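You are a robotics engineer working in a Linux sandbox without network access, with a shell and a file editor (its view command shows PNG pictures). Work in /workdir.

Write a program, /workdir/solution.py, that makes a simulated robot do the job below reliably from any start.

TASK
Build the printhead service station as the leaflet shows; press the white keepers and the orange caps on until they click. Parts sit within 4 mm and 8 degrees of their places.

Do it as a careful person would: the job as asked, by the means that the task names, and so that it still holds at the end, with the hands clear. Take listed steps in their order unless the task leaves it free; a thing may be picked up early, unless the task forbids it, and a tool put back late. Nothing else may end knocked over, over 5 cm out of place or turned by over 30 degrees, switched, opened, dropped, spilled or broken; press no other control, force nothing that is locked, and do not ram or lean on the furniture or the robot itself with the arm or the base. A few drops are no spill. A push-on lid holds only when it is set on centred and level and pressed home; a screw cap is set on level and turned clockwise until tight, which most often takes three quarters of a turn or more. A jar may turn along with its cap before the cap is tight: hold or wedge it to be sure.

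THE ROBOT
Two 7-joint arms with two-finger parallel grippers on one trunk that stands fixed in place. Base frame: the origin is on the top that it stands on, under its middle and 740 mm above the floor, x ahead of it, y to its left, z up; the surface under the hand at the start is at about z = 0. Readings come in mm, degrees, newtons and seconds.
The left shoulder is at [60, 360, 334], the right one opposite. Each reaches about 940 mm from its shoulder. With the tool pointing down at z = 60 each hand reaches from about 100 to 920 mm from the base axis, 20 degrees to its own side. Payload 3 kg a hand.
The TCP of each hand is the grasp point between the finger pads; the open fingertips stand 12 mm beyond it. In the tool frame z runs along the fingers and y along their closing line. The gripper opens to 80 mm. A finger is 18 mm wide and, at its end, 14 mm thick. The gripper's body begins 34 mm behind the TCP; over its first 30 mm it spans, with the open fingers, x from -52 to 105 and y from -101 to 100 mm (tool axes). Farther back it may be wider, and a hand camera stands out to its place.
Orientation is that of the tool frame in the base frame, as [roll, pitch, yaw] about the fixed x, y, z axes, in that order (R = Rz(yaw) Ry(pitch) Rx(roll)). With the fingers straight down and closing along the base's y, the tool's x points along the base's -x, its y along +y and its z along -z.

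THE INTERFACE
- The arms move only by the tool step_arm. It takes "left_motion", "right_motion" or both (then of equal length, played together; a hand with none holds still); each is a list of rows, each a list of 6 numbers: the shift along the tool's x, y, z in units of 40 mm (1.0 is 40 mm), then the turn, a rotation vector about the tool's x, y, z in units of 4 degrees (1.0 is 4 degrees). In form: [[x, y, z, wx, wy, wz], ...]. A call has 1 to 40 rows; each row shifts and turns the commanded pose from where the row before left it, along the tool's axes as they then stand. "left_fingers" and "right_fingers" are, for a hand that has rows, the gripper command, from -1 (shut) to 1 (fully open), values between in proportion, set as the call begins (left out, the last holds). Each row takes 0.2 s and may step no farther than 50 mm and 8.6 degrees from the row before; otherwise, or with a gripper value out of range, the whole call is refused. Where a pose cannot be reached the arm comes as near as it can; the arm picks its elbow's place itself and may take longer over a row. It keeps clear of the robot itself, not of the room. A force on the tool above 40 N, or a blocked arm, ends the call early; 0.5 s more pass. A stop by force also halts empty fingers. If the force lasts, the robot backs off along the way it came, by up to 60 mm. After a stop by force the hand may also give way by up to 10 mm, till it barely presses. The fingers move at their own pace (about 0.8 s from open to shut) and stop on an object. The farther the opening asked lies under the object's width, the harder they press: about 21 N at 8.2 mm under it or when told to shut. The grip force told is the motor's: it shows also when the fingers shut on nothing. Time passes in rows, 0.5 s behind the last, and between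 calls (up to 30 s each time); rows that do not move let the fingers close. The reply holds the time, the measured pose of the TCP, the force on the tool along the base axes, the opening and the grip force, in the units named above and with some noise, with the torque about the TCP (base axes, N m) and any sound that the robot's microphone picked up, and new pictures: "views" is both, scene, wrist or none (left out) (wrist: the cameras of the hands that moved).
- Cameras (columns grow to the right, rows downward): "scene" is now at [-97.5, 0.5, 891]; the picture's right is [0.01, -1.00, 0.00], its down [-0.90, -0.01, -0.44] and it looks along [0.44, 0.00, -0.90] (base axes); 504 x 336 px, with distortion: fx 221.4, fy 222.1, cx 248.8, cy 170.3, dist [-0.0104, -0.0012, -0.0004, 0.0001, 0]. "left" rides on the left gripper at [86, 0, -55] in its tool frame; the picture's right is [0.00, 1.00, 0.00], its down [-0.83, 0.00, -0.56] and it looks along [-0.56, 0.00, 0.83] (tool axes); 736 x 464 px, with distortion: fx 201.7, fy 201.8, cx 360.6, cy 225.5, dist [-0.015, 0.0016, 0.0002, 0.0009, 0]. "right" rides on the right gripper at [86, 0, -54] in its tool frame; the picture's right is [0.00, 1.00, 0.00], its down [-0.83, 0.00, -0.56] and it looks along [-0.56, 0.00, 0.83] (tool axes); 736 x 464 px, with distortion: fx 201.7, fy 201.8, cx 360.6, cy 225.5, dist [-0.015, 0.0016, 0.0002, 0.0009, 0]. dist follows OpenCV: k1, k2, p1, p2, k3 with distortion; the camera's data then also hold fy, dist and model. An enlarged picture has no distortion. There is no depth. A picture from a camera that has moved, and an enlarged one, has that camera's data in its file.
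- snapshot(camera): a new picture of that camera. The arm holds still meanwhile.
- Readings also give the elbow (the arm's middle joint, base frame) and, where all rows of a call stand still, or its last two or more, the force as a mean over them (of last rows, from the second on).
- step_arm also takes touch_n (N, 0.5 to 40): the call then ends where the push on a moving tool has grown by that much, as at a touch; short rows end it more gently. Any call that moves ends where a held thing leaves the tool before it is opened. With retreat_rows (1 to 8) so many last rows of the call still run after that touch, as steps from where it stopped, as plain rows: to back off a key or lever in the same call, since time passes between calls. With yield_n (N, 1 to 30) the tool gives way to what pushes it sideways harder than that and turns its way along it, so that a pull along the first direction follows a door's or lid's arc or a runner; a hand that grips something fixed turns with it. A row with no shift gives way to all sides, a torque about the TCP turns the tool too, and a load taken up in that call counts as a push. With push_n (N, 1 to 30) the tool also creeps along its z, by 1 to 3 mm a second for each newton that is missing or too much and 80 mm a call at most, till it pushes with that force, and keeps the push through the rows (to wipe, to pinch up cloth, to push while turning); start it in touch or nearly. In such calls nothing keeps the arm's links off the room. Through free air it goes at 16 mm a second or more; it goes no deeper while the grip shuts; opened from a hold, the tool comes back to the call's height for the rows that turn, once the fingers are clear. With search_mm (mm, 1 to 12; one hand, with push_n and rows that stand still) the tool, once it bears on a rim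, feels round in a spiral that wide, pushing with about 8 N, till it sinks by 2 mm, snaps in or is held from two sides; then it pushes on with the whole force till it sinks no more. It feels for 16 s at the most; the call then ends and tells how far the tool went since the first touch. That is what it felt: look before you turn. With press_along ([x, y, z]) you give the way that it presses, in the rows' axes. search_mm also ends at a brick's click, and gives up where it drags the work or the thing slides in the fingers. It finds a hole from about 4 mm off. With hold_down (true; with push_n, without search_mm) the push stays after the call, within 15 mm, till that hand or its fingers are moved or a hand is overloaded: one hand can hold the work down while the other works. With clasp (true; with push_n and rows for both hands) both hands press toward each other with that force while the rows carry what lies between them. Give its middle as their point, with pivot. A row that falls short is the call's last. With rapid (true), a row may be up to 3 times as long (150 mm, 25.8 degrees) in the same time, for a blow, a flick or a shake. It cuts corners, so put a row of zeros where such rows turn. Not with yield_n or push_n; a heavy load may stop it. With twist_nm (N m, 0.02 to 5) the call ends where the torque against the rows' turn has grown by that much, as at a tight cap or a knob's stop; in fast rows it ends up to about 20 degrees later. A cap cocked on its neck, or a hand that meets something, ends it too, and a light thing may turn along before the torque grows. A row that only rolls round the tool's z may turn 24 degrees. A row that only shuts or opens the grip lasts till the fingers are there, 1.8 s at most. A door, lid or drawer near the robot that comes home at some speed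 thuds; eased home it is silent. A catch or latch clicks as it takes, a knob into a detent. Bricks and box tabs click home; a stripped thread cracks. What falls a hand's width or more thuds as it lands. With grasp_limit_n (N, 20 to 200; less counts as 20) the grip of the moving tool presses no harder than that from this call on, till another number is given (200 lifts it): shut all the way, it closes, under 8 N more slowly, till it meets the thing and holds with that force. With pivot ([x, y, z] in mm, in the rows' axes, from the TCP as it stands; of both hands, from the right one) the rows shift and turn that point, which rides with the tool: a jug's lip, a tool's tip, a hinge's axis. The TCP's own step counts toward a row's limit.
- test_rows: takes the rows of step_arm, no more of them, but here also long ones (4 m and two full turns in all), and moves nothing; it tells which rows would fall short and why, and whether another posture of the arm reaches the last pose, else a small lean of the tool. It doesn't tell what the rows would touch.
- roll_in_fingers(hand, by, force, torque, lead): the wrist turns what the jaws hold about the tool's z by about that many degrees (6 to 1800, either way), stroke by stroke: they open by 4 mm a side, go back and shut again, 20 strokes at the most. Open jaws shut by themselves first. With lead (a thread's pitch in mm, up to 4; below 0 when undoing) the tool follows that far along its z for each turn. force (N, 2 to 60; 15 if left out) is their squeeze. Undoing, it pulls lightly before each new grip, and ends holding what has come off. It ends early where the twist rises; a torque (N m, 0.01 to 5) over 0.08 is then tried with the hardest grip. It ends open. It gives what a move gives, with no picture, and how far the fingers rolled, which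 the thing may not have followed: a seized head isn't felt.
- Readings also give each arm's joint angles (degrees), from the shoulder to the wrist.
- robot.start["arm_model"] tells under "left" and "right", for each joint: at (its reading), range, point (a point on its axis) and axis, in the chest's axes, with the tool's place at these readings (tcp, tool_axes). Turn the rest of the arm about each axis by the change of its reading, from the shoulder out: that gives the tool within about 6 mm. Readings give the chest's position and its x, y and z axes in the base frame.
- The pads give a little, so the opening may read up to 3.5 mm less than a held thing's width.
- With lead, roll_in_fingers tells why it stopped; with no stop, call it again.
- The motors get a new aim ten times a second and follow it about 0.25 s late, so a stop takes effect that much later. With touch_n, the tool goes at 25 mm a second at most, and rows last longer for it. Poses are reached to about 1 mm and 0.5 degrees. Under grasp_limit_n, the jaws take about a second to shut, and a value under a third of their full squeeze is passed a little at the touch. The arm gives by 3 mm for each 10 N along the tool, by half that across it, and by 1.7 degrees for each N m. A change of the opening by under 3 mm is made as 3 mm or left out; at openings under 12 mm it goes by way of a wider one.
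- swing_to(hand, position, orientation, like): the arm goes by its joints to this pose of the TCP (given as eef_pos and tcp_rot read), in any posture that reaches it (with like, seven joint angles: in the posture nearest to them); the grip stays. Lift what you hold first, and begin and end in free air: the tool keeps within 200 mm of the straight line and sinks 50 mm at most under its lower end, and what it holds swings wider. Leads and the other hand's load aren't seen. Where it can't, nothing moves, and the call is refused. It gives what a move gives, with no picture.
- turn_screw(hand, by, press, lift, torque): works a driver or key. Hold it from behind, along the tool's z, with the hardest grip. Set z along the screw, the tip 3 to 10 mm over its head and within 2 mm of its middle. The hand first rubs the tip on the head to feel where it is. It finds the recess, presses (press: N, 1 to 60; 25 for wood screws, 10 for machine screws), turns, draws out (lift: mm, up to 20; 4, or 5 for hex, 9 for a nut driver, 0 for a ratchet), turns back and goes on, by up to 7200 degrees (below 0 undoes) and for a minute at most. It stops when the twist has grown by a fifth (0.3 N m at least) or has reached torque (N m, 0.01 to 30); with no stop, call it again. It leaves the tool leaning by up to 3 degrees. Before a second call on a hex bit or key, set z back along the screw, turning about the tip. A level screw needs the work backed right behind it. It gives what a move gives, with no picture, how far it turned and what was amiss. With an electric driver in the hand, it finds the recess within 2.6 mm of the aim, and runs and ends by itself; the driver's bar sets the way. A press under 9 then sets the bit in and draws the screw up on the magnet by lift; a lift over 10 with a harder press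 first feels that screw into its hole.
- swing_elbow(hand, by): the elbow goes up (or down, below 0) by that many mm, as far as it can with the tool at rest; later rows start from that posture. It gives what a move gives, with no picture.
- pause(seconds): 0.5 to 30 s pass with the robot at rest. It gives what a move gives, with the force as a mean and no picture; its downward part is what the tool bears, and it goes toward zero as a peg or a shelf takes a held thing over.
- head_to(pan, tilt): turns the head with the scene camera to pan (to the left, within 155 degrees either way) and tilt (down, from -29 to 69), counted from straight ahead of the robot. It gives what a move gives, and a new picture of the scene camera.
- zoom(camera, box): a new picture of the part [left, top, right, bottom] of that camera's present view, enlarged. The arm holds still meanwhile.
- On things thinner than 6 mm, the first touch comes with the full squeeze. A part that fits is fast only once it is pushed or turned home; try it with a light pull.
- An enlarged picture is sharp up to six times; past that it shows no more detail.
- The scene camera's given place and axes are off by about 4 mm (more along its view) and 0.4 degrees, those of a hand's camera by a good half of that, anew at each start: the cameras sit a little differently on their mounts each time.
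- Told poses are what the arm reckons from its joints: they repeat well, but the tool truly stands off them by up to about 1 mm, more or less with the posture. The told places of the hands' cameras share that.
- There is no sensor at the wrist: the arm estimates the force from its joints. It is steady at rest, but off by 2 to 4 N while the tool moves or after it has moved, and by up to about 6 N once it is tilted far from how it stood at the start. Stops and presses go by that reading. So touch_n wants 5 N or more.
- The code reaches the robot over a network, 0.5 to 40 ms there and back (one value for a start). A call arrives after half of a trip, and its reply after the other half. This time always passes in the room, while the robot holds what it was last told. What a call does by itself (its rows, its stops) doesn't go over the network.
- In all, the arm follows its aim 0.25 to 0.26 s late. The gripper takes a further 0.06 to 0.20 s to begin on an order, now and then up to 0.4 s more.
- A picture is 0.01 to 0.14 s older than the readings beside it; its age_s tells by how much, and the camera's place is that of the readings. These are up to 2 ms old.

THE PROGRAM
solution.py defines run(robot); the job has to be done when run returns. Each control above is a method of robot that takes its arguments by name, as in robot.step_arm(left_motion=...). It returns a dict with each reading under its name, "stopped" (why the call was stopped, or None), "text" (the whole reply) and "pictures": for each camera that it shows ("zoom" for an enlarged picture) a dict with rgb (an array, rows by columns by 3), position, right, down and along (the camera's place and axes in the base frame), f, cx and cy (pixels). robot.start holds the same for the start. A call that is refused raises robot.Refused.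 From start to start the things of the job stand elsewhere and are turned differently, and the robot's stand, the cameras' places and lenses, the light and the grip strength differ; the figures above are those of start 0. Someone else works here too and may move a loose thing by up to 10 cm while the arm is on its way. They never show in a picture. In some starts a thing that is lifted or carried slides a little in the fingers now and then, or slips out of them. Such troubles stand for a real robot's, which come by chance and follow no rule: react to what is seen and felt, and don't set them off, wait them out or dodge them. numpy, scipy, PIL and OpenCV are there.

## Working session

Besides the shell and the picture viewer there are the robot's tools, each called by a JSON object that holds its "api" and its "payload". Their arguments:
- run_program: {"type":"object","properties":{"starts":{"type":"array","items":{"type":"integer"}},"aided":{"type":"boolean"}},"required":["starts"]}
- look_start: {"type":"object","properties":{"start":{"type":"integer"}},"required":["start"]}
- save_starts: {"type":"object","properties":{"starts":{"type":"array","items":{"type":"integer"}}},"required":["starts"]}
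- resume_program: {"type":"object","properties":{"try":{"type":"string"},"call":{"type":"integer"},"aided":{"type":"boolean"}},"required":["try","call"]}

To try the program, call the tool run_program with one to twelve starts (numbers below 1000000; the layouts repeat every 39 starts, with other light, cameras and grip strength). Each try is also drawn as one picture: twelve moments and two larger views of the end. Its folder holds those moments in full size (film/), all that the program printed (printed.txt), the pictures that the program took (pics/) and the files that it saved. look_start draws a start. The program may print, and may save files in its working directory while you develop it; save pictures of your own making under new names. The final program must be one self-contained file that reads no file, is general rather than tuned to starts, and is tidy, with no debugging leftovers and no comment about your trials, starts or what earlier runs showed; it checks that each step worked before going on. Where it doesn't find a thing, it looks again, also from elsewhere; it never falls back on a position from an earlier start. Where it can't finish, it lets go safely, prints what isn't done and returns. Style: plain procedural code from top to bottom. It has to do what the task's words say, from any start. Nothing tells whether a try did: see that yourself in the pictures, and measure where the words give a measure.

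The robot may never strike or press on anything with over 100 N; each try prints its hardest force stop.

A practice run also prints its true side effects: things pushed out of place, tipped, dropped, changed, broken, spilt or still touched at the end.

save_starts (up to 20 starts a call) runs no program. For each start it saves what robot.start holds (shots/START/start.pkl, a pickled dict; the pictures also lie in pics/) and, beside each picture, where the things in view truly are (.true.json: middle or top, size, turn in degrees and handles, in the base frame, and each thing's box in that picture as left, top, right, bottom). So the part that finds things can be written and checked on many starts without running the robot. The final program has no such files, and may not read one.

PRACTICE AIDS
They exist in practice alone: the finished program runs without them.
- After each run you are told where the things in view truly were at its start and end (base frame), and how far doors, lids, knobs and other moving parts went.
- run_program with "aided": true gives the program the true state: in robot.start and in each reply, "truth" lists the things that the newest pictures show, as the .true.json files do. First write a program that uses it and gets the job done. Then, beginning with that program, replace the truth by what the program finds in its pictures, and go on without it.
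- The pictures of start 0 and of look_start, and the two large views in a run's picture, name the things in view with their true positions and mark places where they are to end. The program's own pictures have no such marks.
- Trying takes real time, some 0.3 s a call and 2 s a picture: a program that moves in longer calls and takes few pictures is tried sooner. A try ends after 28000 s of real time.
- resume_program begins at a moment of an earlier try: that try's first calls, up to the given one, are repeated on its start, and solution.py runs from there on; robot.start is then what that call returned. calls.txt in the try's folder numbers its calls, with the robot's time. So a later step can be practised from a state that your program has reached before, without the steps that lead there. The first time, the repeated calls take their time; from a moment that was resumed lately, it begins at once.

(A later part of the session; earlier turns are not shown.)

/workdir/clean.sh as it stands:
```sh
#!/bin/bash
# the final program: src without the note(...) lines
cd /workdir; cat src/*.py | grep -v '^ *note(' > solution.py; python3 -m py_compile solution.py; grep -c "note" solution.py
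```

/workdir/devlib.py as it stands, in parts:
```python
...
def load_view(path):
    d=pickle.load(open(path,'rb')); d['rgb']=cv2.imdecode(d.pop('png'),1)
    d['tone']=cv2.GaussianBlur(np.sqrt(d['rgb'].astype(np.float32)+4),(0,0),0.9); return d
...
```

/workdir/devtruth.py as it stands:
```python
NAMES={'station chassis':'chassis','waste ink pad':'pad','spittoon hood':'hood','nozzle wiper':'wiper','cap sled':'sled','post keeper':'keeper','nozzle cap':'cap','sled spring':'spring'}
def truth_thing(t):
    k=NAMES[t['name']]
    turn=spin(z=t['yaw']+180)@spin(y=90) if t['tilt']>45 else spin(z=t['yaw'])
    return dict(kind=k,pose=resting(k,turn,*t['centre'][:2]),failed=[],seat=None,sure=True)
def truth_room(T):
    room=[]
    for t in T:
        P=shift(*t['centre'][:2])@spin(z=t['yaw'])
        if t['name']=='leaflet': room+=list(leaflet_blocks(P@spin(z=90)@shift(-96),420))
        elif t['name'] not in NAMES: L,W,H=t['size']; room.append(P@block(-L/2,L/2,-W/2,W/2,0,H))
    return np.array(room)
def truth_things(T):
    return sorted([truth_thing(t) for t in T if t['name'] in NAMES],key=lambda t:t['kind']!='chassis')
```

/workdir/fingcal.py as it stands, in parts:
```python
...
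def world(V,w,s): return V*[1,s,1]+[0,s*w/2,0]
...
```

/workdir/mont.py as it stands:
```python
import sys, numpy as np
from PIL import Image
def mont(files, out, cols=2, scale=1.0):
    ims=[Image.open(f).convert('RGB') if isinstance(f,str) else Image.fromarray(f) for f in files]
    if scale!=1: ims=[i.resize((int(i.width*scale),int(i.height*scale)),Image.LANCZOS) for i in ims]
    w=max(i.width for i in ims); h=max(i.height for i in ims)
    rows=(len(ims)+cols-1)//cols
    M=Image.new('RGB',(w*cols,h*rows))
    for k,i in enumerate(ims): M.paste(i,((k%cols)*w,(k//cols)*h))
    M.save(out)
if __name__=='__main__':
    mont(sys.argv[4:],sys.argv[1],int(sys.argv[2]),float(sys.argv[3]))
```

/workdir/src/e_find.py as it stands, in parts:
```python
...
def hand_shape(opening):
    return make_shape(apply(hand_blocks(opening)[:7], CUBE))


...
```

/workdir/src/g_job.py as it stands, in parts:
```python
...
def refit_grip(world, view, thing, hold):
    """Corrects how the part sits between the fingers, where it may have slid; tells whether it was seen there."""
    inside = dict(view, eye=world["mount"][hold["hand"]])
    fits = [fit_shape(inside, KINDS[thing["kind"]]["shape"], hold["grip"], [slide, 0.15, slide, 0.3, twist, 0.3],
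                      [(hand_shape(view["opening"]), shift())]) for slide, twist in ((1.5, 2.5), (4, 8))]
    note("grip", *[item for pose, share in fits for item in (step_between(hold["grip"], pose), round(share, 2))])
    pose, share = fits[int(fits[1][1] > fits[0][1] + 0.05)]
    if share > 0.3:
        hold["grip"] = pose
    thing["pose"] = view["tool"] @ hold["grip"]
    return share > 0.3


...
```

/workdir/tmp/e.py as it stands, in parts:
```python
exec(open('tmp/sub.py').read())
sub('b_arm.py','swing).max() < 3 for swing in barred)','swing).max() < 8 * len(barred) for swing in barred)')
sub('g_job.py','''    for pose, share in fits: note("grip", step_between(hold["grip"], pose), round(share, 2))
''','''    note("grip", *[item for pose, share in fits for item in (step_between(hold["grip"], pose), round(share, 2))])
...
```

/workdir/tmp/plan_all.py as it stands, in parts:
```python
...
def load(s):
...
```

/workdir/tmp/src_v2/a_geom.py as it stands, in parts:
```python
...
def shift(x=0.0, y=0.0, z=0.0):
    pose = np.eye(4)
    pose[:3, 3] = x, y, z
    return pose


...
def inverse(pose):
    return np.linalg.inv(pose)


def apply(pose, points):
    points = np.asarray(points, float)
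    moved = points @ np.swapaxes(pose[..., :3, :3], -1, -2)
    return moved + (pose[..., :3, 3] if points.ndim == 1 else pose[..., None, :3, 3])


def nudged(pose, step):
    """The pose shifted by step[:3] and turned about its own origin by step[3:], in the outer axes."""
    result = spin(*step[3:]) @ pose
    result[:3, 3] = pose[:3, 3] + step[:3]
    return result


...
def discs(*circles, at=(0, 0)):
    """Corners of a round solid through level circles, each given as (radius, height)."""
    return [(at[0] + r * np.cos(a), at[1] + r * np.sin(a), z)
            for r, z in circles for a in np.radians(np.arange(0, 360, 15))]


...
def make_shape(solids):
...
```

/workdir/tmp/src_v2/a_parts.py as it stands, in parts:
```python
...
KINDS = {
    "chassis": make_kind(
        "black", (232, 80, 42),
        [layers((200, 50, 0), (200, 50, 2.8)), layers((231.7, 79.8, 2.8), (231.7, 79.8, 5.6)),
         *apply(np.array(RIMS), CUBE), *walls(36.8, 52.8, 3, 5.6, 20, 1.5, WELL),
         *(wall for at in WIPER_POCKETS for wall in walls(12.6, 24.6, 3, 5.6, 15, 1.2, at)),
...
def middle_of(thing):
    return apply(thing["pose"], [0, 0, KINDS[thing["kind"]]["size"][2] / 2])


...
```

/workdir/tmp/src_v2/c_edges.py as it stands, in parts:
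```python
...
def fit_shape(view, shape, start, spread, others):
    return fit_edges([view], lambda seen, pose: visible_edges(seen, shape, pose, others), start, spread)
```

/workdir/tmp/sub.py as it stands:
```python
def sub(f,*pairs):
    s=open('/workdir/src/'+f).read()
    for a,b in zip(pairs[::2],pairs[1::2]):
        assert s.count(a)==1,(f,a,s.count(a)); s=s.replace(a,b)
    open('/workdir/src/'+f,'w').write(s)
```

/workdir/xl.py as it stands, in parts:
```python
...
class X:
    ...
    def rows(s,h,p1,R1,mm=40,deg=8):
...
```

```bash
cd /workdir; sed -n '/PLAN pad/,/PLAN spring/p' runs/048_start32/log.txt | grep -v "view" | cut -c1-190 | head -130; echo; sed -n '/PLAN hood/,$p' runs/048_start36/log.txt | grep -v "view" | cut -c1-200 | head -22
```

```text
    PLAN pad ('right', -1, 36)
  398  160.1 swing r  [369.3, 161.6, 143.2] F [-0.1, -1.8, 0.8] w 33.8 [  26   29   34  114  -24   44 -191]
  399  161.0 swing r  [369.0, 162.0, 93.9] F [0.0, -1.2, 1.5] w 33.8 [  29   35   31  114  -28   39 -188]
  400  162.6 step_ r {'right_fingers': 0.1499999999999999} [369.0, 161.8, 93.6] F [0.3, -0.9, 2.1] w 45.8 
      seen pad [369.69 161.92  14.  ] [ 0. -0.  1.] 1.81 0.86 | [(1.81, 0.86), (1.0, 0.41), (0.86, 0.33), (0.81, 0.33), (0.78, 0.34)]
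  405  164.7 step_ r  [370.2, 161.8, 68.7] F [0.5, -1.3, 1.4] w 45.8 
  407  166.8 step_ r {'touch_n': 7} [369.7, 162.2, 28.1] F [-0.8, 1.2, 2.4] w 45.8 
  410  169.0 step_ r {'right_fingers': -1.0, 'grasp_limit_n': 20} [369.7, 162.2, 28.9] F [-0.8, 1.5, 2.2] w 27.8 
    took [ 0.01  0.28  0.4   0.1  -0.01 -0.26] 36.0 27.8
  413  170.5 step_ r  [370.2, 162.3, 93.4] F [-0.9, -2.1, 1.1] w 27.8 
  416  172.2 swing r  [327.1, 139.1, 127.6] F [1.8, -1.5, 0.3] w 27.8 [  40   28   23  113  -14   54 -155]
  422  174.5 swing r  [172.6, 198.7, 99.3] F [-0.2, -2.6, 0.9] w 27.8 [ 77  25   1 123  -1  32 -89]
    grip [-0.15  0.   -0.21  0.02 -0.08 -0.01] 0.42 [  1.16   0.01   4.1    0.01 -17.15   0.  ] 0.15
    station [ 0.82  0.12 -0.01 -0.   -0.    0.1 ] 0.73
  428  176.1 step_ r  [174.3, 198.2, 55.9] F [0.4, -1.4, 1.6] w 27.8 
    grip [-0.11 -0.    0.08  0.   -0.1   0.  ] 0.47 [-4.28  0.01  8.95  0.03  5.84  0.01] 0.53
    station [ 0.04 -0.21  0.02 -0.    0.   -0.03] 0.68
  431  177.2 step_ r  [182.1, 196.8, 64.6] F [-2.1, -0.3, 1.1] w 27.8 
  435  179.4 step_ r {'touch_n': 7} [181.8, 197.5, 50.9] F [-3.9, -0.1, 1.9] w 27.8  stopped in row 8 (right hand): the force on the tool changed by as much as was asked; the commanded pose 
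    down [-0.07  0.62  8.11  0.01 -0.17 -0.07]
  438  182.1 step_ r {'push_n': 8, 'press_along': [0.09584575252022395, 1.214306433183765e-16, 0.9953961983671786]} [182.1, 198.0, 50.7] F [-3.1, -0.4, 8.1] w 27.8 
    down [ 0.23  1.12  7.91  0.05 -0.48 -0.17]
  443  184.8 step_ r {'push_n': 8, 'press_along': [0.09584575252022395, 1.214306433183765e-16, 0.9953961983671786]} [182.3, 198.0, 50.7] F [-2.9, -0.5, 8.1] w 27.8 
    down [ 0.43  1.12  7.91  0.05 -0.48 -0.17]
  448  187.6 step_ r {'push_n': 8, 'press_along': [0.09584575252022395, 1.214306433183765e-16, 0.9953961983671786]} [182.4, 197.2, 50.9] F [-2.3, -0.8, 6.4] w 27.8 
    down [ 0.53  0.32  8.11  0.07 -0.38 -0.17]
  449  188.3 step_ r  [181.7, 197.3, 61.2] F [-1.8, -0.9, -0.1] w 27.8 
  450  189.1 step_ r  [181.9, 196.1, 61.5] F [-2.3, -1.2, 0.7] w 27.8 
    grip [-0.48 -0.01  0.75 -0.03  0.52  0.  ] 0.41 [-2.16  0.    4.06 -0.    2.56  0.05] 0.47
    station [-0.06  0.22 -0.01 -0.    0.    0.11] 0.69
  455  190.2 step_ r  [185.5, 196.5, 65.2] F [-0.3, -1.2, 1.3] w 27.8 
  457  192.2 step_ r {'touch_n': 7} [186.1, 195.9, 51.8] F [-1.1, -1.4, 3.0] w 27.8  stopped in row 7 (right hand): the force on the tool changed by as much as was asked; the commanded pose 
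    down [ 0.18 -0.37  5.72  0.29  0.23  0.15]
  462  194.9 step_ r {'push_n': 8, 'press_along': [0.14780941112961063, 0.0034523096231229046, 0.9890098379388267]} [186.2, 196.3, 51.6] F [-0.5, -1.4, 6.4] w 27.8 
    down [0.28 0.03 5.52 0.34 0.01 0.13]
  465  197.7 step_ r {'push_n': 8, 'press_along': [0.14780941112961063, 0.0034523096231229046, 0.9890098379388267]} [186.2, 196.7, 51.6] F [0.1, -2.5, 7.8] w 27.8 
    down [ 0.28  0.43  5.52  0.21 -0.16  0.05]
  469  200.4 step_ r {'push_n': 8, 'press_along': [0.14780941112961063, 0.0034523096231229046, 0.9890098379388267]} [185.9, 196.3, 51.6] F [-0.3, -3.1, 8.6] w 27.8 
    down [-0.02  0.03  5.52  0.13 -0.04  0.06]
  471  201.3 step_ r  [185.8, 195.5, 64.1] F [-0.5, 0.4, -1.3] w 27.8 
  472  202.1 step_ r  [184.8, 196.5, 65.1] F [-0.8, -0.5, -0.2] w 27.8 
    grip [-0.18  0.02  0.47  0.03  0.4   0.05] 0.53 [-1.66  0.    3.6   0.02  2.5   0.  ] 0.59
    station [-0.27  0.02 -0.01 -0.    0.    0.05] 0.69
  477  203.2 step_ r  [189.9, 195.5, 67.5] F [-1.4, -2.1, 1.5] w 27.8 
  481  205.6 step_ r {'touch_n': 7} [190.5, 195.5, 51.2] F [-0.9, -2.4, 3.5] w 27.8  stopped in row 9 (right hand): the force on the tool changed by as much as was asked; the commanded pose 
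    down [ 0.96 -0.02  2.49  0.01 -0.23  0.12]
  482  206.9 step_ r {'right_fingers': 0.0} [190.3, 195.5, 50.9] F [-1.6, -2.4, 2.6] w 39.8 
  484  208.5 step_ r  [189.4, 195.7, 116.7] F [-0.1, -0.2, 1.3] w 39.8 
    seated [-0.04  0.92  0.15 -1.14 -0.28  2.8 ] 0.16
  498  214.6 swing r  [208.2, 178.7, 144.6] F [-1.1, -1.4, -0.7] w 39.8 [ 68  18   6 126  -3  36 -73]
  500  216.1 step_ r {'right_fingers': 1.0} [208.0, 178.7, 145.2] F [-1.2, -1.7, 0.0] w 79.8 
  503  218.4 swing r  [180.1, 172.6, 145.1] F [-1.9, -3.5, 0.2] w 79.8 [ 76  16   2 128  -1  36 -27]
  505  220.2 swing r  [153.8, 164.5, 145.4] F [-1.1, -1.3, 1.2] w 79.8 [ 82  14  -2 131   1  35  20]
    station [ 0.14  0.14 -0.02 -0.   -0.    0.03] 0.64
    station [0.19 0.02 0.03 0.   0.   0.04] 0.76
    SEAT? pad [ 1.1   0.42  3.78 -2.9  -8.97  6.04] 0.4 0.74 True
    INSPECT pad 110
  529  229.8 swing r  [173.2, 158.8, 137.6] F [-2.6, -1.2, 1.1] w 79.8 [ 76  15   2 131  -1  34 -12]
      seen pad [176.33 203.91  19.78] [ 0.03 -0.05  1.  ] 1.36 0.64 | [(1.25, 0.53), (1.21, 0.64), (1.21, 0.43), (1.21, 0.48), (1.19, 0.56)]
      seen pad [378.81 269.89  18.  ] [-1. -0.  0.] 0.62 0.6 | [(0.57, 0.43), (0.53, 0.62), (0.5, 0.44), (0.5, 0.44)]
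      seen pad [141.8  440.93  26.  ] [ 0. -1. -0.] 0.56 0.2 | [(0.55, 0.45), (0.51, 0.22), (0.5, 0.38), (0.45, 0.38)]
    INSPECT pad 30
  550  239.2 swing r  [176.5, 164.3, 137.5] F [0.2, -1.3, 0.2] w 79.8 [ 72  16   5 130  -3  34 -10]
  554  241.4 swing r  [196.3, 185.1, 137.7] F [-1.4, -2.2, 1.1] w 79.8 [ 69  19   7 125  -4  37 -56]
  556  243.3 swing r  [216.7, 204.2, 137.8] F [-1.4, -3.8, 1.2] w 79.8 [  67   22    7  120   -4   38 -103]
  562  246.3 swing r  [268.8, 200.5, 117.0] F [-1.8, -1.9, -0.4] w 79.8 [ 60  30   7 108  12  52 -30]
  565  248.7 swing r  [306.9, 203.9, 109.9] F [-1.9, -2.0, 1.4] w 79.8 [54 38  5 97 28 67 43]
      seen pad [189.01 197.84  30.58] [-0.04 -1.    0.04] 0.97 0.4 | [(0.95, 0.45), (0.76, 0.57), (0.75, 0.32), (0.71, 0.54), (0.7, 0.54)]
    PLAN pad ('right', 1, 36)
  588  260.0 swing r  [269.4, 200.4, 116.8] F [2.1, -1.5, 0.1] w 79.8 [ 59  31   8 108  11  53 -30]
  591  262.1 swing r  [186.2, 199.9, 120.5] F [1.0, -1.1, 0.5] w 79.8 [ 75  23   2 122  -2  35 -88]
  593  264.5 step_ r {'right_fingers': 0.1499999999999999} [186.5, 199.9, 121.0] F [0.7, -0.3, 0.2] w 45.6 
  594  265.4 step_ r  [186.2, 199.5, 96.0] F [-0.4, -2.8, 1.6] w 45.6 
  597  267.6 step_ r {'touch_n': 7} [185.9, 199.3, 55.8] F [-1.1, -1.4, 1.1] w 45.6 
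  599  269.7 step_ r {'right_fingers': -1.0, 'grasp_limit_n': 20} [186.2, 199.6, 55.9] F [-1.6, -2.3, 0.7] w 27.6 
    took [ 0.29  0.27  0.14  0.22  0.05 -0.07] 36.0 27.6
  602  271.2 step_ r  [186.5, 199.4, 121.0] F [-0.1, -1.4, 0.2] w 27.6 
  605  272.5 swing r  [274.5, 123.3, 116.0] F [0.8, -1.1, 1.7] w 27.6 [ 70  18  -3 132  -2  31 -82]
  606  273.2 step_ r  [275.1, 123.2, 95.8] F [0.1, -1.3, 2.9] w 27.6 
  609  275.3 step_ r {'touch_n': 6} [276.3, 122.9, 57.0] F [0.3, -1.3, 1.1] w 27.6 
  612  276.9 step_ r {'touch_n': 6} [276.7, 122.8, 50.9] F [1.3, -1.7, 0.7] w 27.6 
  613  278.2 step_ r {'right_fingers': 0.1499999999999999} [276.6, 122.8, 50.8] F [1.2, -1.8, 0.8] w 45.6 
  615  279.8 step_ r  [274.6, 123.6, 116.6] F [0.5, -0.3, -1.3] w 45.6 
    PLAN pad ('left', 0, 36)
  634  288.1 swing r  [430.2, -520.1, 330.1] F [-1.1, 0.1, 1.2] w 45.6 [-19 -25  -4 145  -2  60  -2]
  638  291.1 swing l  [482.4, 364.5, 272.1] F [3.9, -2.0, 2.2] w 80.0 [  1 -22   7 158 -66  39 -84]
  642  293.8 swing l  [319.9, 155.5, 158.1] F [4.0, -2.8, 2.6] w 80.0 [  23  -19   18  170 -131   20 -165]
  644  295.2 swing l  [239.8, 144.2, 117.7] F [4.3, -1.8, 0.9] w 80.0 [  26  -13   22  170 -146    9 -196]
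  645  296.8 step_ l {'left_fingers': 0.1499999999999999} [239.8, 144.2, 117.6] F [4.5, -1.7, 0.9] w 46.0 
      seen pad [277.06 119.23  14.  ] [-0.  0.  1.] 1.63 0.79 | [(0.63, 0.21), (0.62, 0.2), (0.51, 0.17), (0.42, 0.13), (-0.92, 0.21)]
    PLAN pad ('right', -1, 36)
  667  305.6 swing l  [414.5, 191.6, 201.3] F [3.7, -5.0, 1.3] w 46.0 [  16  -18   12  164 -107   25 -139]
  669  307.6 swing l  [482.5, 364.5, 273.0] F [5.4, -4.6, 0.3] w 46.0 [  4 -22   5 158 -67  40 -83]
  672  310.3 swing l  [430.0, 520.0, 329.7] F [3.2, -2.3, 0.2] w 46.0 [-18 -25  -5 145  -2  60  -1]
  676  313.6 swing r  [277.2, 120.0, 93.9] F [-0.4, -0.7, 3.9] w 45.6 [ 63  20   2 132  -2  28 -82]
  677  314.8 step_ r {'right_fingers': 0.1499999999999999} [277.5, 119.8, 93.8] F [-0.2, -1.0, 4.1] w 45.6 
      seen pad [277.7  119.12  14.  ] [0. 0. 1.] 1.73 0.83 | [(1.73, 0.83), (0.9, 0.34), (0.85, 0.33), (0.82, 0.31), (0.82, 0.32)]
  685  317.2 step_ r  [277.9, 119.7, 68.5] F [-0.8, -1.0, 1.5] w 45.6 
  687  319.3 step_ r {'touch_n': 7} [277.8, 119.6, 29.0] F [0.1, -0.5, 2.5] w 45.6 
  690  321.0 step_ r {'right_fingers': -1.0, 'grasp_limit_n': 20} [277.8, 119.7, 29.2] F [1.4, -0.6, 5.3] w 28.4 
    took [ 0.1   0.58  0.7   0.17 -0.1  -0.02] 36.0 28.4
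  694  323.1 step_ r  [278.1, 119.2, 93.7] F [-1.5, 0.6, 0.4] w 27.8 
  696  324.4 swing r  [173.9, 199.8, 99.5] F [-0.7, -1.1, 1.9] w 27.8 [ 77  25   2 123  -1  32 -89]
    grip [ 0.07 -0.01 -0.11 -0.02  0.19 -0.03] 0.42 [  3.11   0.03   2.95   0.04 -16.33   0.04] 0.18
    station [-0.02  0.65 -0.01 -0.   -0.   -0.12] 0.73
  703  326.1 step_ r  [173.5, 199.4, 55.5] F [-1.1, 0.2, 1.4] w 27.8 
    grip [-0.29  0.    0.16  0.04 -0.25 -0.02] 0.48 [-3.74  0.01  7.37  0.06  4.38 -0.01] 0.51
    station [-0.45  0.02  0.02 -0.    0.    0.01] 0.68
  707  327.2 step_ r  [173.6, 199.5, 56.9] F [-1.4, 0.6, 1.6] w 27.8 
  712  329.9 step_ r {'touch_n': 7} [173.3, 200.3, 35.5] F [-0.8, -1.0, 2.8] w 27.8  stopped in row 11 (right hand): the force on the tool changed by as much as was asked; the commanded pose
    down [ 0.42  0.59  0.45 -0.26  0.11  0.14]
  714  331.2 step_ r {'right_fingers': 0.0} [173.4, 200.3, 35.5] F [-0.8, -1.0, 2.2] w 39.8 
  715  332.8 step_ r  [173.3, 198.9, 100.3] F [-1.3, -2.4, -0.2] w 39.8 
    seated [ 0.87  0.19  0.34  0.1   0.12 -0.01] 0.83
    PLAN hood ('right', -1, 49)
  726  338.5 swing r  [387.7, 264.6, 94.4] F [-0.3, -1.7, 1.8] w 39.8 [ 61  44   1  88  -1  47 -14]
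  727  340.1 step_ r {'right_fingers': 0.4750000000000001} [388.0, 264.5, 94.6] F [0.2, -1.6, 1.3] w 58.8 
      seen hood [387.57 265.45  17.  ] [-0. -0.  1.] 1.79 0.81 | [(1.79, 0.81), (1.26, 0.56), (0.77, 0.33), (0.71, 0.23)]
  733  342.4 step_ r  [387.6, 265.4, 69.4] F [0.8, -1.9, 2.4] w 58.8 
  735  344.6 step_ r {'touch_n': 7} [387.4, 265.8, 29.0] F [-0.3, -1.4, 3.0] w 58.8 
  738  346.4 step_ r {'right_fingers': -1.0, 'grasp_limit_n': 200} [387.3, 265.8, 29.0] F [-0.3, -1.4, 3.1] w 48.2 
    took [-0.27  0.35 -0.   -0.1   0.02  0.28] 49.0 48.2
  741  348.0 step_ r  [387.6, 265.0, 93.7] F [-1.3, 0.2, -0.4] w 48.2 
  745  350.5 swing r  [251.8, 219.9, 112.3] F [0.2, -0.7, 0.9] w 0.0 [ 70  28   1 114  -1  38 -78] heard: thud stopped (right hand): the held thing left the tool; the commanded pose is now t
    FELL
  746  351.3 step_ r  [253.8, 219.7, 119.7] F [1.7, -1.0, -0.1] w 0.0 
  755  357.5 swing r  [207.6, 180.1, 154.9] F [1.7, -2.2, -0.8] w 0.0 [ 72  17   3 125  -1  38 -74]
  756  359.5 step_ r {'right_fingers': 1.0} [207.7, 180.2, 154.8] F [1.6, -2.4, -0.8] w 79.6 
  761  362.7 swing r  [203.0, 165.3, 170.0] F [-0.8, -2.8, 1.6] w 79.6 [ 81  13  -6 128   2  39  13]
  763  363.6 swing r  [152.4, 165.0, 154.3] F [-0.4, -3.7, 1.2] w 79.6 [ 84  13  -4 131   1  36  19]

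    PLAN hood ('right', -1, 49)
  537  208.9 swing r  [256.1, 119.0, 95.1] F [-1.0, 1.2, 0.6] w 40.2 [  55   21   12  129    2   36 -140]
  539  210.3 step_ r {'right_fingers': 0.4750000000000001} [256.1, 119.0, 95.2] F [-0.7, 1.1, -0.7] w 59.1 
      seen hood [247.21 117.3   17.  ] [ 0. -0.  1.] 1.77 0.81 | [(1.77, 0.81), (1.29, 0.6), (0.57, 0.29), (0.36, 0.19)]
  545  212.9 step_ r  [253.3, 120.2, 69.8] F [-1.1, 1.9, 0.3] w 59.1 
  548  215.2 step_ r {'touch_n': 7} [248.3, 117.5, 29.8] F [0.0, 0.5, -0.3] w 59.1 
  550  216.8 step_ r {'right_fingers': -1.0, 'grasp_limit_n': 200} [248.2, 117.5, 29.9] F [0.0, 0.5, -0.5] w 48.3 
    took [ 0.23 -0.13 -0.24 -0.12  0.28 -0.1 ] 49.0 48.3
  552  218.3 step_ r  [256.9, 121.0, 95.0] F [1.2, 0.9, -3.0] w 47.9 
  555  219.9 swing r  [251.2, 51.7, 110.1] F [1.4, 0.0, -0.9] w 1.8 [  50   11   14  143    6   32 -139] stopped (right hand): the held thing left the tool; the commanded pose is now the measured one
    FELL
  556  220.7 step_ r  [250.8, 51.4, 119.4] F [0.6, 2.7, -2.2] w 0.0 
  571  228.6 swing r  [215.5, -42.3, 154.6] F [1.2, 2.0, -1.2] w 0.0 [  64  -13    0  164    1   28 -146]
  573  230.5 step_ r {'right_fingers': 1.0} [215.6, -42.1, 154.5] F [1.1, 1.9, -1.0] w 79.8 
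  578  233.0 swing r  [208.1, -76.5, 142.4] F [-1.6, 1.3, -1.0] w 79.8 [ 61 -14   3 166 -11  35 -91]
  581  235.0 swing r  [210.6, -113.7, 134.8] F [0.2, 0.5, -0.4] w 79.8 [ 58 -14   7 168 -23  41 -36]
    station [-0.77  0.59  0.05  0.    0.   -0.01] 0.73
    station [0.28 0.1  0.03 0.   0.   0.12] 0.78
    SEAT? hood [ 5.1  -3.48 -5.91 -0.6  -1.62  0.02] 0.32 0.93 True
    INSPECT hood 110
  616  253.3 swing r  [271.3, 17.2, 135.2] F [-0.4, 0.3, -0.1] w 79.8 [ 59   2   2 150   0  28 -59]
      seen hood [286.65  66.61  17.  ] [-0.  0.  1.] 1.52 0.81 | [(1.32, 0.68), (1.31, 0.61), (1.23, 0.47), (1.09, 0.48), (1.05, 0.45)]
```

```bash
cd /workdir; cat > tmp/gripstat.py <<'E'
exec(open('/workdir/devlib.py').read())
import re
INV={v:k for k,v in NAMES.items()}; rows=[]
for run in sys.argv[1:]:
    try: L=open(run+'/log.txt').read().split('\n')
    except: continue
    for a,l in zip(L,L[1:]):
        m=re.match(r'\s*grip \[(.*?)\] ([\d.]+) \[(.*?)\] ([\d.]+)',l); n=re.match(r'\s*view (\d+)',a)
        if not(m and n): continue
        try: d=pickle.load(open('%s/v%03d.pkl'%(run,int(n[1])),'rb'))
        except: continue
        if d['held'] is None: continue
        th=d['things'][d['held']]; k=th['kind']; grip=inverse(d['tool'])@th['pose']
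        T=[t for t in d['truth'] or [] if t['name']==INV[k]]
        if not T: continue
        c=min((np.array(t['centre']) for t in T),key=lambda c:np.linalg.norm(c-middle_of(th)))
        if np.linalg.norm(c-middle_of(th))>30: continue
        st=[np.array(m[i].split(),float) for i in (1,3)]
        e=[np.linalg.norm(middle_of(dict(kind=k,pose=d['tool']@nudged(grip,s)))-c) for s in [np.zeros(6)]+st]
        rows.append((k,run[5:],int(n[1]),float(m[2]),float(m[4]),*np.round(e,1),st[0][[0,2,4]],st[1][[0,2,4]]))
pickle.dump(rows,open('tmp/gripstat.pkl','wb'))
for k in KINDS:
    R=[r for r in rows if r[0]==k]
    if not R: continue
    print('==',k,len(R),'prior err',np.percentile([r[5] for r in R],[50,90,99]),'narrow',np.percentile([r[6] for r in R],[50,90,99]),'share',np.percentile([r[3] for r in R],[1,10,50]))
    for r in R:
        if (r[4]>r[3]+0.05 and abs(r[6]-r[7])>0.7) or r[6]>3.5: print('  ',*r[1:],'WIDE' if r[4]>r[3]+0.05 else '')
E
python3 tmp/gripstat.py runs/03[3-9]_start* runs/04[0-8]_start* | cut -c1-150; cat tmp/syn1.txt | tail -n +16
```

```text
== pad 85 prior err [ 0.8   1.76 11.58] narrow [ 0.8   1.7  12.44] share [0.41 0.43 0.53]
   039_start26 14 0.46 0.42 4.6 4.4 4.5 [ 1.17  1.54 -1.79] [0.16 8.49 4.42] 
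   039_start26 15 0.53 0.58 4.1 3.6 1.2 [-0.42  0.29 -0.18] [-2.77  1.65 -1.31] 
   043_start47 14 0.52 0.51 4.6 4.0 3.1 [ 2.69  1.01 -0.14] [2.62 1.85 0.82] 
   045_start128 14 0.5 0.58 2.9 2.3 0.5 [2.66 0.45 1.02] [2.14 2.63 4.03] WIDE
   048_start32 25 0.47 0.53 0.4 0.4 10.6 [-0.11  0.08 -0.1 ] [-4.28  8.95  5.84] WIDE
   048_start32 26 0.41 0.47 10.8 11.7 15.7 [-0.48  0.75  0.52] [-2.16  4.06  2.56] WIDE
   048_start32 27 0.53 0.59 15.7 16.3 20.0 [-0.18  0.47  0.4 ] [-1.66  3.6   2.5 ] WIDE
== hood 76 prior err [0.8 1.3 1.7] narrow [0.8 1.3 1.7] share [0.75 0.78 0.8 ]
== spring 129 prior err [0.9 1.8 5.3] narrow [1.2  2.82 5.59] share [0.69 0.72 0.77]
   037_start47 25 0.71 0.78 1.1 1.0 5.7 [-1.18  0.85  0.25] [-4.96  3.79  1.54] WIDE
   037_start86 25 0.66 0.72 1.4 1.4 3.4 [-1.47  1.46  0.22] [-2.61  2.75  4.52] WIDE
   039_start106 26 0.7 0.77 1.2 0.8 6.0 [-1.17  0.66 -0.31] [-5.52  3.95  0.46] WIDE
   039_start106 27 0.75 0.75 6.4 6.9 10.5 [-0.28  0.31  0.69] [-3.5   2.24 -0.07] 
   039_start108 23 0.7 0.68 2.8 3.9 5.3 [-0.92  0.6   0.35] [-1.72  1.45  2.15] 
   039_start108 24 0.73 0.77 3.2 4.2 5.9 [-1.63  0.19 -3.33] [-2.42  1.16  0.29] 
   039_start125 25 0.69 0.79 1.3 1.4 5.7 [-0.37  0.05 -1.63] [-3.46  2.5   4.07] WIDE
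   039_start125 26 0.8 0.8 5.3 5.2 5.1 [-0.02 -0.1  -0.62] [-0.06 -0.15 -1.21] 
   043_start47 25 0.7 0.8 0.3 1.1 6.2 [-1.08  0.49  0.7 ] [-5.21  3.49  0.84] WIDE
   043_start57 23 0.74 0.75 4.0 3.9 4.0 [0.12 0.01 0.15] [-0.04  0.06 -0.04] 
   043_start67 27 0.79 0.81 2.8 3.8 5.6 [-0.82  0.76  0.42] [-2.33  1.76  0.39] 
   045_start145 27 0.77 0.78 4.9 5.2 8.4 [-0.26  0.2   0.06] [-3.44  1.81 -2.03] 
   045_start145 28 0.79 0.79 5.3 5.7 8.2 [-0.54  0.16 -0.41] [-3.2   1.27 -2.88] 
   045_start145 29 0.77 0.79 4.9 5.3 5.9 [-1.38 -0.36 -2.9 ] [-2.53 -0.04 -7.41] 
== wiper 122 prior err [0.7  1.2  3.02] narrow [0.7  1.3  1.84] share [0.56 0.65 0.73]
== sled 56 prior err [0.7  1.2  2.33] narrow [0.65 1.25 1.65] share [0.7  0.72 0.76]
== keeper 124 prior err [0.7  1.3  1.73] narrow [0.8  1.27 1.75] share [0.59 0.78 0.81]
== cap 215 prior err [1.   1.8  2.59] narrow [1.2  1.9  2.49] share [0.42 0.69 0.74]
```

```bash
cd /workdir; cat > tmp/springstat.py <<'E'
exec(open('/workdir/devlib.py').read())
import re
INV={v:k for k,v in NAMES.items()}; V=[]
for run in sys.argv[1:]:
    try: L=open(run+'/log.txt').read().split('\n')
    except: continue
    first=False
    for a,l in zip(L,L[1:]):
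        if 'took' in a: first=True
        m=re.match(r'\s*grip \[',l); n=re.match(r'\s*view (\d+)',a)
        if not(m and n): continue
        f,first=first,False
        if not f: continue
        d=pickle.load(open('%s/v%03d.pkl'%(run,int(n[1])),'rb'))
        if d['held'] is None: continue
        th=d['things'][d['held']]
        if th['kind']!='spring': continue
        T=[t for t in d['truth'] or [] if t['name']=='sled spring']
        if not T: continue
        c=min((np.array(t['centre']) for t in T),key=lambda c:np.linalg.norm(c-middle_of(th)))
        if np.linalg.norm(c-middle_of(th))>30: continue
        V.append((load_view('%s/v%03d.pkl'%(run,int(n[1]))),inverse(d['tool'])@th['pose'],apply(inverse(d['tool']),c)))
print(len(V))
def mid(g): return apply(g,[0,0,10])
E0=np.array([mid(g)-c for v,g,c in V]); print('prior',E0.mean(0),E0.std(0))
for r,ch,spread in ((6,0.8,[1.5,0.15,1.5,0.3,2.5,0.3]),(5.85,0.8,[1.5,0.15,1.5,0.3,2.5,0.3]),(5.7,0.8,[1.5,0.15,1.5,0.3,2.5,0.3]),(5.55,0.8,[1.5,0.15,1.5,0.3,2.5,0.3])):
    sh=make_shape([discs((r-0.6,0),(r,ch),(r,20-ch),(r-0.6,20))]); E=[];S=[]
    for v,g,c in V:
        inside=dict(v,eye=v['mount'][v['hand']]); e=[]
        for _ in range(2):
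            g,s=fit_shape(inside,sh,g,spread,[(hand_shape(v['opening']),shift())]); e.append(mid(g)-c)
        E.append(e); S.append(s)
    E=np.array(E); print(r,ch,'1st',E[:,0].mean(0),E[:,0].std(0),'2nd',E[:,1].mean(0),E[:,1].std(0),'share',np.mean(S).round(2),flush=True)
E
python3 tmp/springstat.py runs/03[5-9]_start* runs/04[0-8]_start*
```

```text
127
prior [0.18 0.   0.11] [0.58 0.44 0.41]
6 0.8 1st [-0.4  -0.01  0.5 ] [0.8  0.43 0.65] 2nd [-0.71 -0.01  0.72] [1.11 0.43 0.85] share 0.78
5.85 0.8 1st [-0.16  0.    0.33] [0.85 0.43 0.6 ] 2nd [-0.38 -0.    0.47] [1.14 0.43 0.81] share 0.77
5.7 0.8 1st [-0.12  0.02  0.31] [0.83 0.43 0.6 ] 2nd [-0.32  0.04  0.45] [1.08 0.43 0.8 ] share 0.77
5.55 0.8 1st [-0.02  0.01  0.23] [0.76 0.44 0.57] 2nd [-0.15  0.02  0.32] [1.02 0.45 0.75] share 0.77
```

```bash
cd /workdir; python3 - <<'E'
s=open('tmp/springstat.py').read(); s=s[:s.index('for r,ch,spread')]
s+='''
rng=np.random.default_rng(0); O=rng.uniform(0,6.28,len(V))
for r,sl,tw in ((6,1.5,2.5),(5.6,1.5,2.5),(5.6,0.7,2.5),(5.6,0.7,1.2),(6,0.7,1.2),(5.6,0.4,1.2)):
  sh=make_shape([discs((r-0.6,0),(r,0.8),(r,19.2),(r-0.6,20))]); out=[]
  for off in (0,3):
    E=[];S=[]
    for (v,g,c),a in zip(V,O):
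        inside=dict(v,eye=v['mount'][v['hand']]); g=shift(off*np.cos(a),0,off*np.sin(a))@g
        for _ in range(2): g,s=fit_shape(inside,sh,g,[sl,0.15,sl,0.3,tw,0.3],[(hand_shape(v['opening']),shift())])
        E.append(mid(g)-c); S.append(s)
    E=np.array(E); out+=[off,'rms',np.sqrt((E**2).mean(0))[[0,2]],'p95x',np.percentile(abs(E[:,0]),95).round(1),np.mean(S).round(2),'|']
  print(r,sl,tw,*out,flush=True)
'''
open('tmp/springstat2.py','w').write(s)
E
python3 tmp/springstat2.py runs/03[5-9]_start* runs/04[0-8]_start*; tail -n +16 tmp/syn1.txt
```

```text
127
prior [0.18 0.   0.11] [0.58 0.44 0.41]
6 1.5 2.5 0 rms [1.32 1.11] p95x 2.4 0.78 | 3 rms [1.86 1.86] p95x 3.8 0.76 |
5.6 1.5 2.5 0 rms [1.04 0.85] p95x 1.9 0.77 | 3 rms [1.81 1.49] p95x 3.7 0.76 |
5.6 0.7 2.5 0 rms [0.74 0.5 ] p95x 1.4 0.77 | 3 rms [2.23 1.91] p95x 3.6 0.71 |
5.6 0.7 1.2 0 rms [0.62 0.5 ] p95x 1.2 0.76 | 3 rms [2.13 1.95] p95x 3.5 0.7 |
6 0.7 1.2 0 rms [0.64 0.59] p95x 1.2 0.75 | 3 rms [2.1  2.23] p95x 3.6 0.68 |
5.6 0.4 1.2 0 rms [0.6  0.42] p95x 1.1 0.76 | 3 rms [2.22 2.  ] p95x 3.5 0.66 |
15:16 13 225 x 513.0 z 149.0 330.0 n 2.0 
```

```bash
cd /workdir; pkill -f plan2.py; python3 - <<'E'
exec(open('tmp/sub.py').read())
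sub('g_job.py','''    inside = dict(view, eye=world["mount"][hold["hand"]])
''','''    inside = dict(view, eye=world["mount"][hold["hand"]])
    slight = (0.7, 1.2) if thing["kind"] == "spring" else (1.5, 2.5)  # coils give a poor outline to go by
''','for slide, twist in ((1.5, 2.5), (4, 8))]','for slide, twist in (slight, (4, 8))]','fits[0][1] + 0.05)','fits[0][1] + 0.14)')
E
./clean.sh; cp solution.py tmp/clean_v3.py; diff tmp/clean_v2.py solution.py
```

```text
0
390a391,393
> # A part is carried no farther ahead and no higher than this where that can be helped.
> OPEN_BENCH = np.array([430, 0, 130])
> 
483c486,487
<         lengths = 40 + np.linalg.norm((np.array(nodes)[:, None] - nodes) * [1, 1.5, 1, 1.5, 0.7, 1, 0.3], axis=2)
---
>         far_out = np.maximum(tool_in(arm, np.array(nodes))[:, :3, 3] - OPEN_BENCH, 0) @ [1.5, 0, 0.7] * bool(world["held"])
>         lengths = 40 + far_out + np.linalg.norm((np.array(nodes)[:, None] - nodes) * [1, 1.5, 1, 1.5, 0.7, 1, 0.3], axis=2)
639a644,645
> LEAFLET_WIDTH = 420
> 
787,788c793,795
<     return foot @ np.array([spin(y=30) @ block(0, 60, -width / 2, width / 2, 0, 308), block(15, 195, -width / 2, width / 2, 0, 20),
<                             block(195, 300, -1500, 1500, 0, 1500)])
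---
>     wall = foot[0, 3] + abs(foot[0, 1]) * LEAFLET_WIDTH / 2 + 203
>     return np.array([foot @ spin(y=30) @ block(0, 60, -width / 2, width / 2, 0, 308), foot @ block(15, 195, -width / 2, width / 2, 0, 20),
>                      block(wall, wall + 100, -1500, 1500, 0, 1500)])
1104d1110
< LEAFLET_WIDTH = 420
1400a1407,1417
> def will_be_hemmed_in(world, thing):
>     """Whether a loose part lies beside the station, where the parts that go in before it would leave no room to take it."""
>     chassis, steps = world["things"][0], steps_left(world)
>     if block_gaps(blocks_of(thing), blocks_of(chassis)).min() > 110:
>         return False
>     last = max((k for k, (kind, _) in enumerate(steps) if kind == thing["kind"]), default=0)
>     built = [dict(kind=kind, pose=chassis["pose"] @ seat) for kind, seat in steps[:last]]
>     future = dict(world, things=[*station_of(world), *built, thing], stances={})
>     return not any(plan_move(future, thing, None, turns_left) for turns_left in range(3))
> 
> 
1520a1538
>     slight = (0.7, 1.2) if thing["kind"] == "spring" else (1.5, 2.5)  # coils give a poor outline to go by
1522,1523c1540,1541
<                       [(hand_shape(view["opening"]), shift())]) for slide, twist in ((1.5, 2.5), (4, 8))]
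<     pose, share = fits[int(fits[1][1] > fits[0][1] + 0.05)]
---
>                       [(hand_shape(view["opening"]), shift())]) for slide, twist in (slight, (4, 8))]
>     pose, share = fits[int(fits[1][1] > fits[0][1] + 0.14)]
1821a1840,1851
> def make_room(world, kind):
>     """Sees to a part for a later step that would be hemmed in by then; tells whether there was something to do."""
>     for thing in world["things"]:
>         if thing["seat"] is None and thing["kind"] != kind and len(thing["failed"]) < 5 and will_be_hemmed_in(world, thing):
>             if thing["doubt"]:
>                 inspect(world, thing)
>                 return True
>             if move_part(world, thing, None) or slide_part(world, thing, None):
>                 return True
>     return False
> 
> 
1828a1859,1860
>     if make_room(world, kind):
>         return
```

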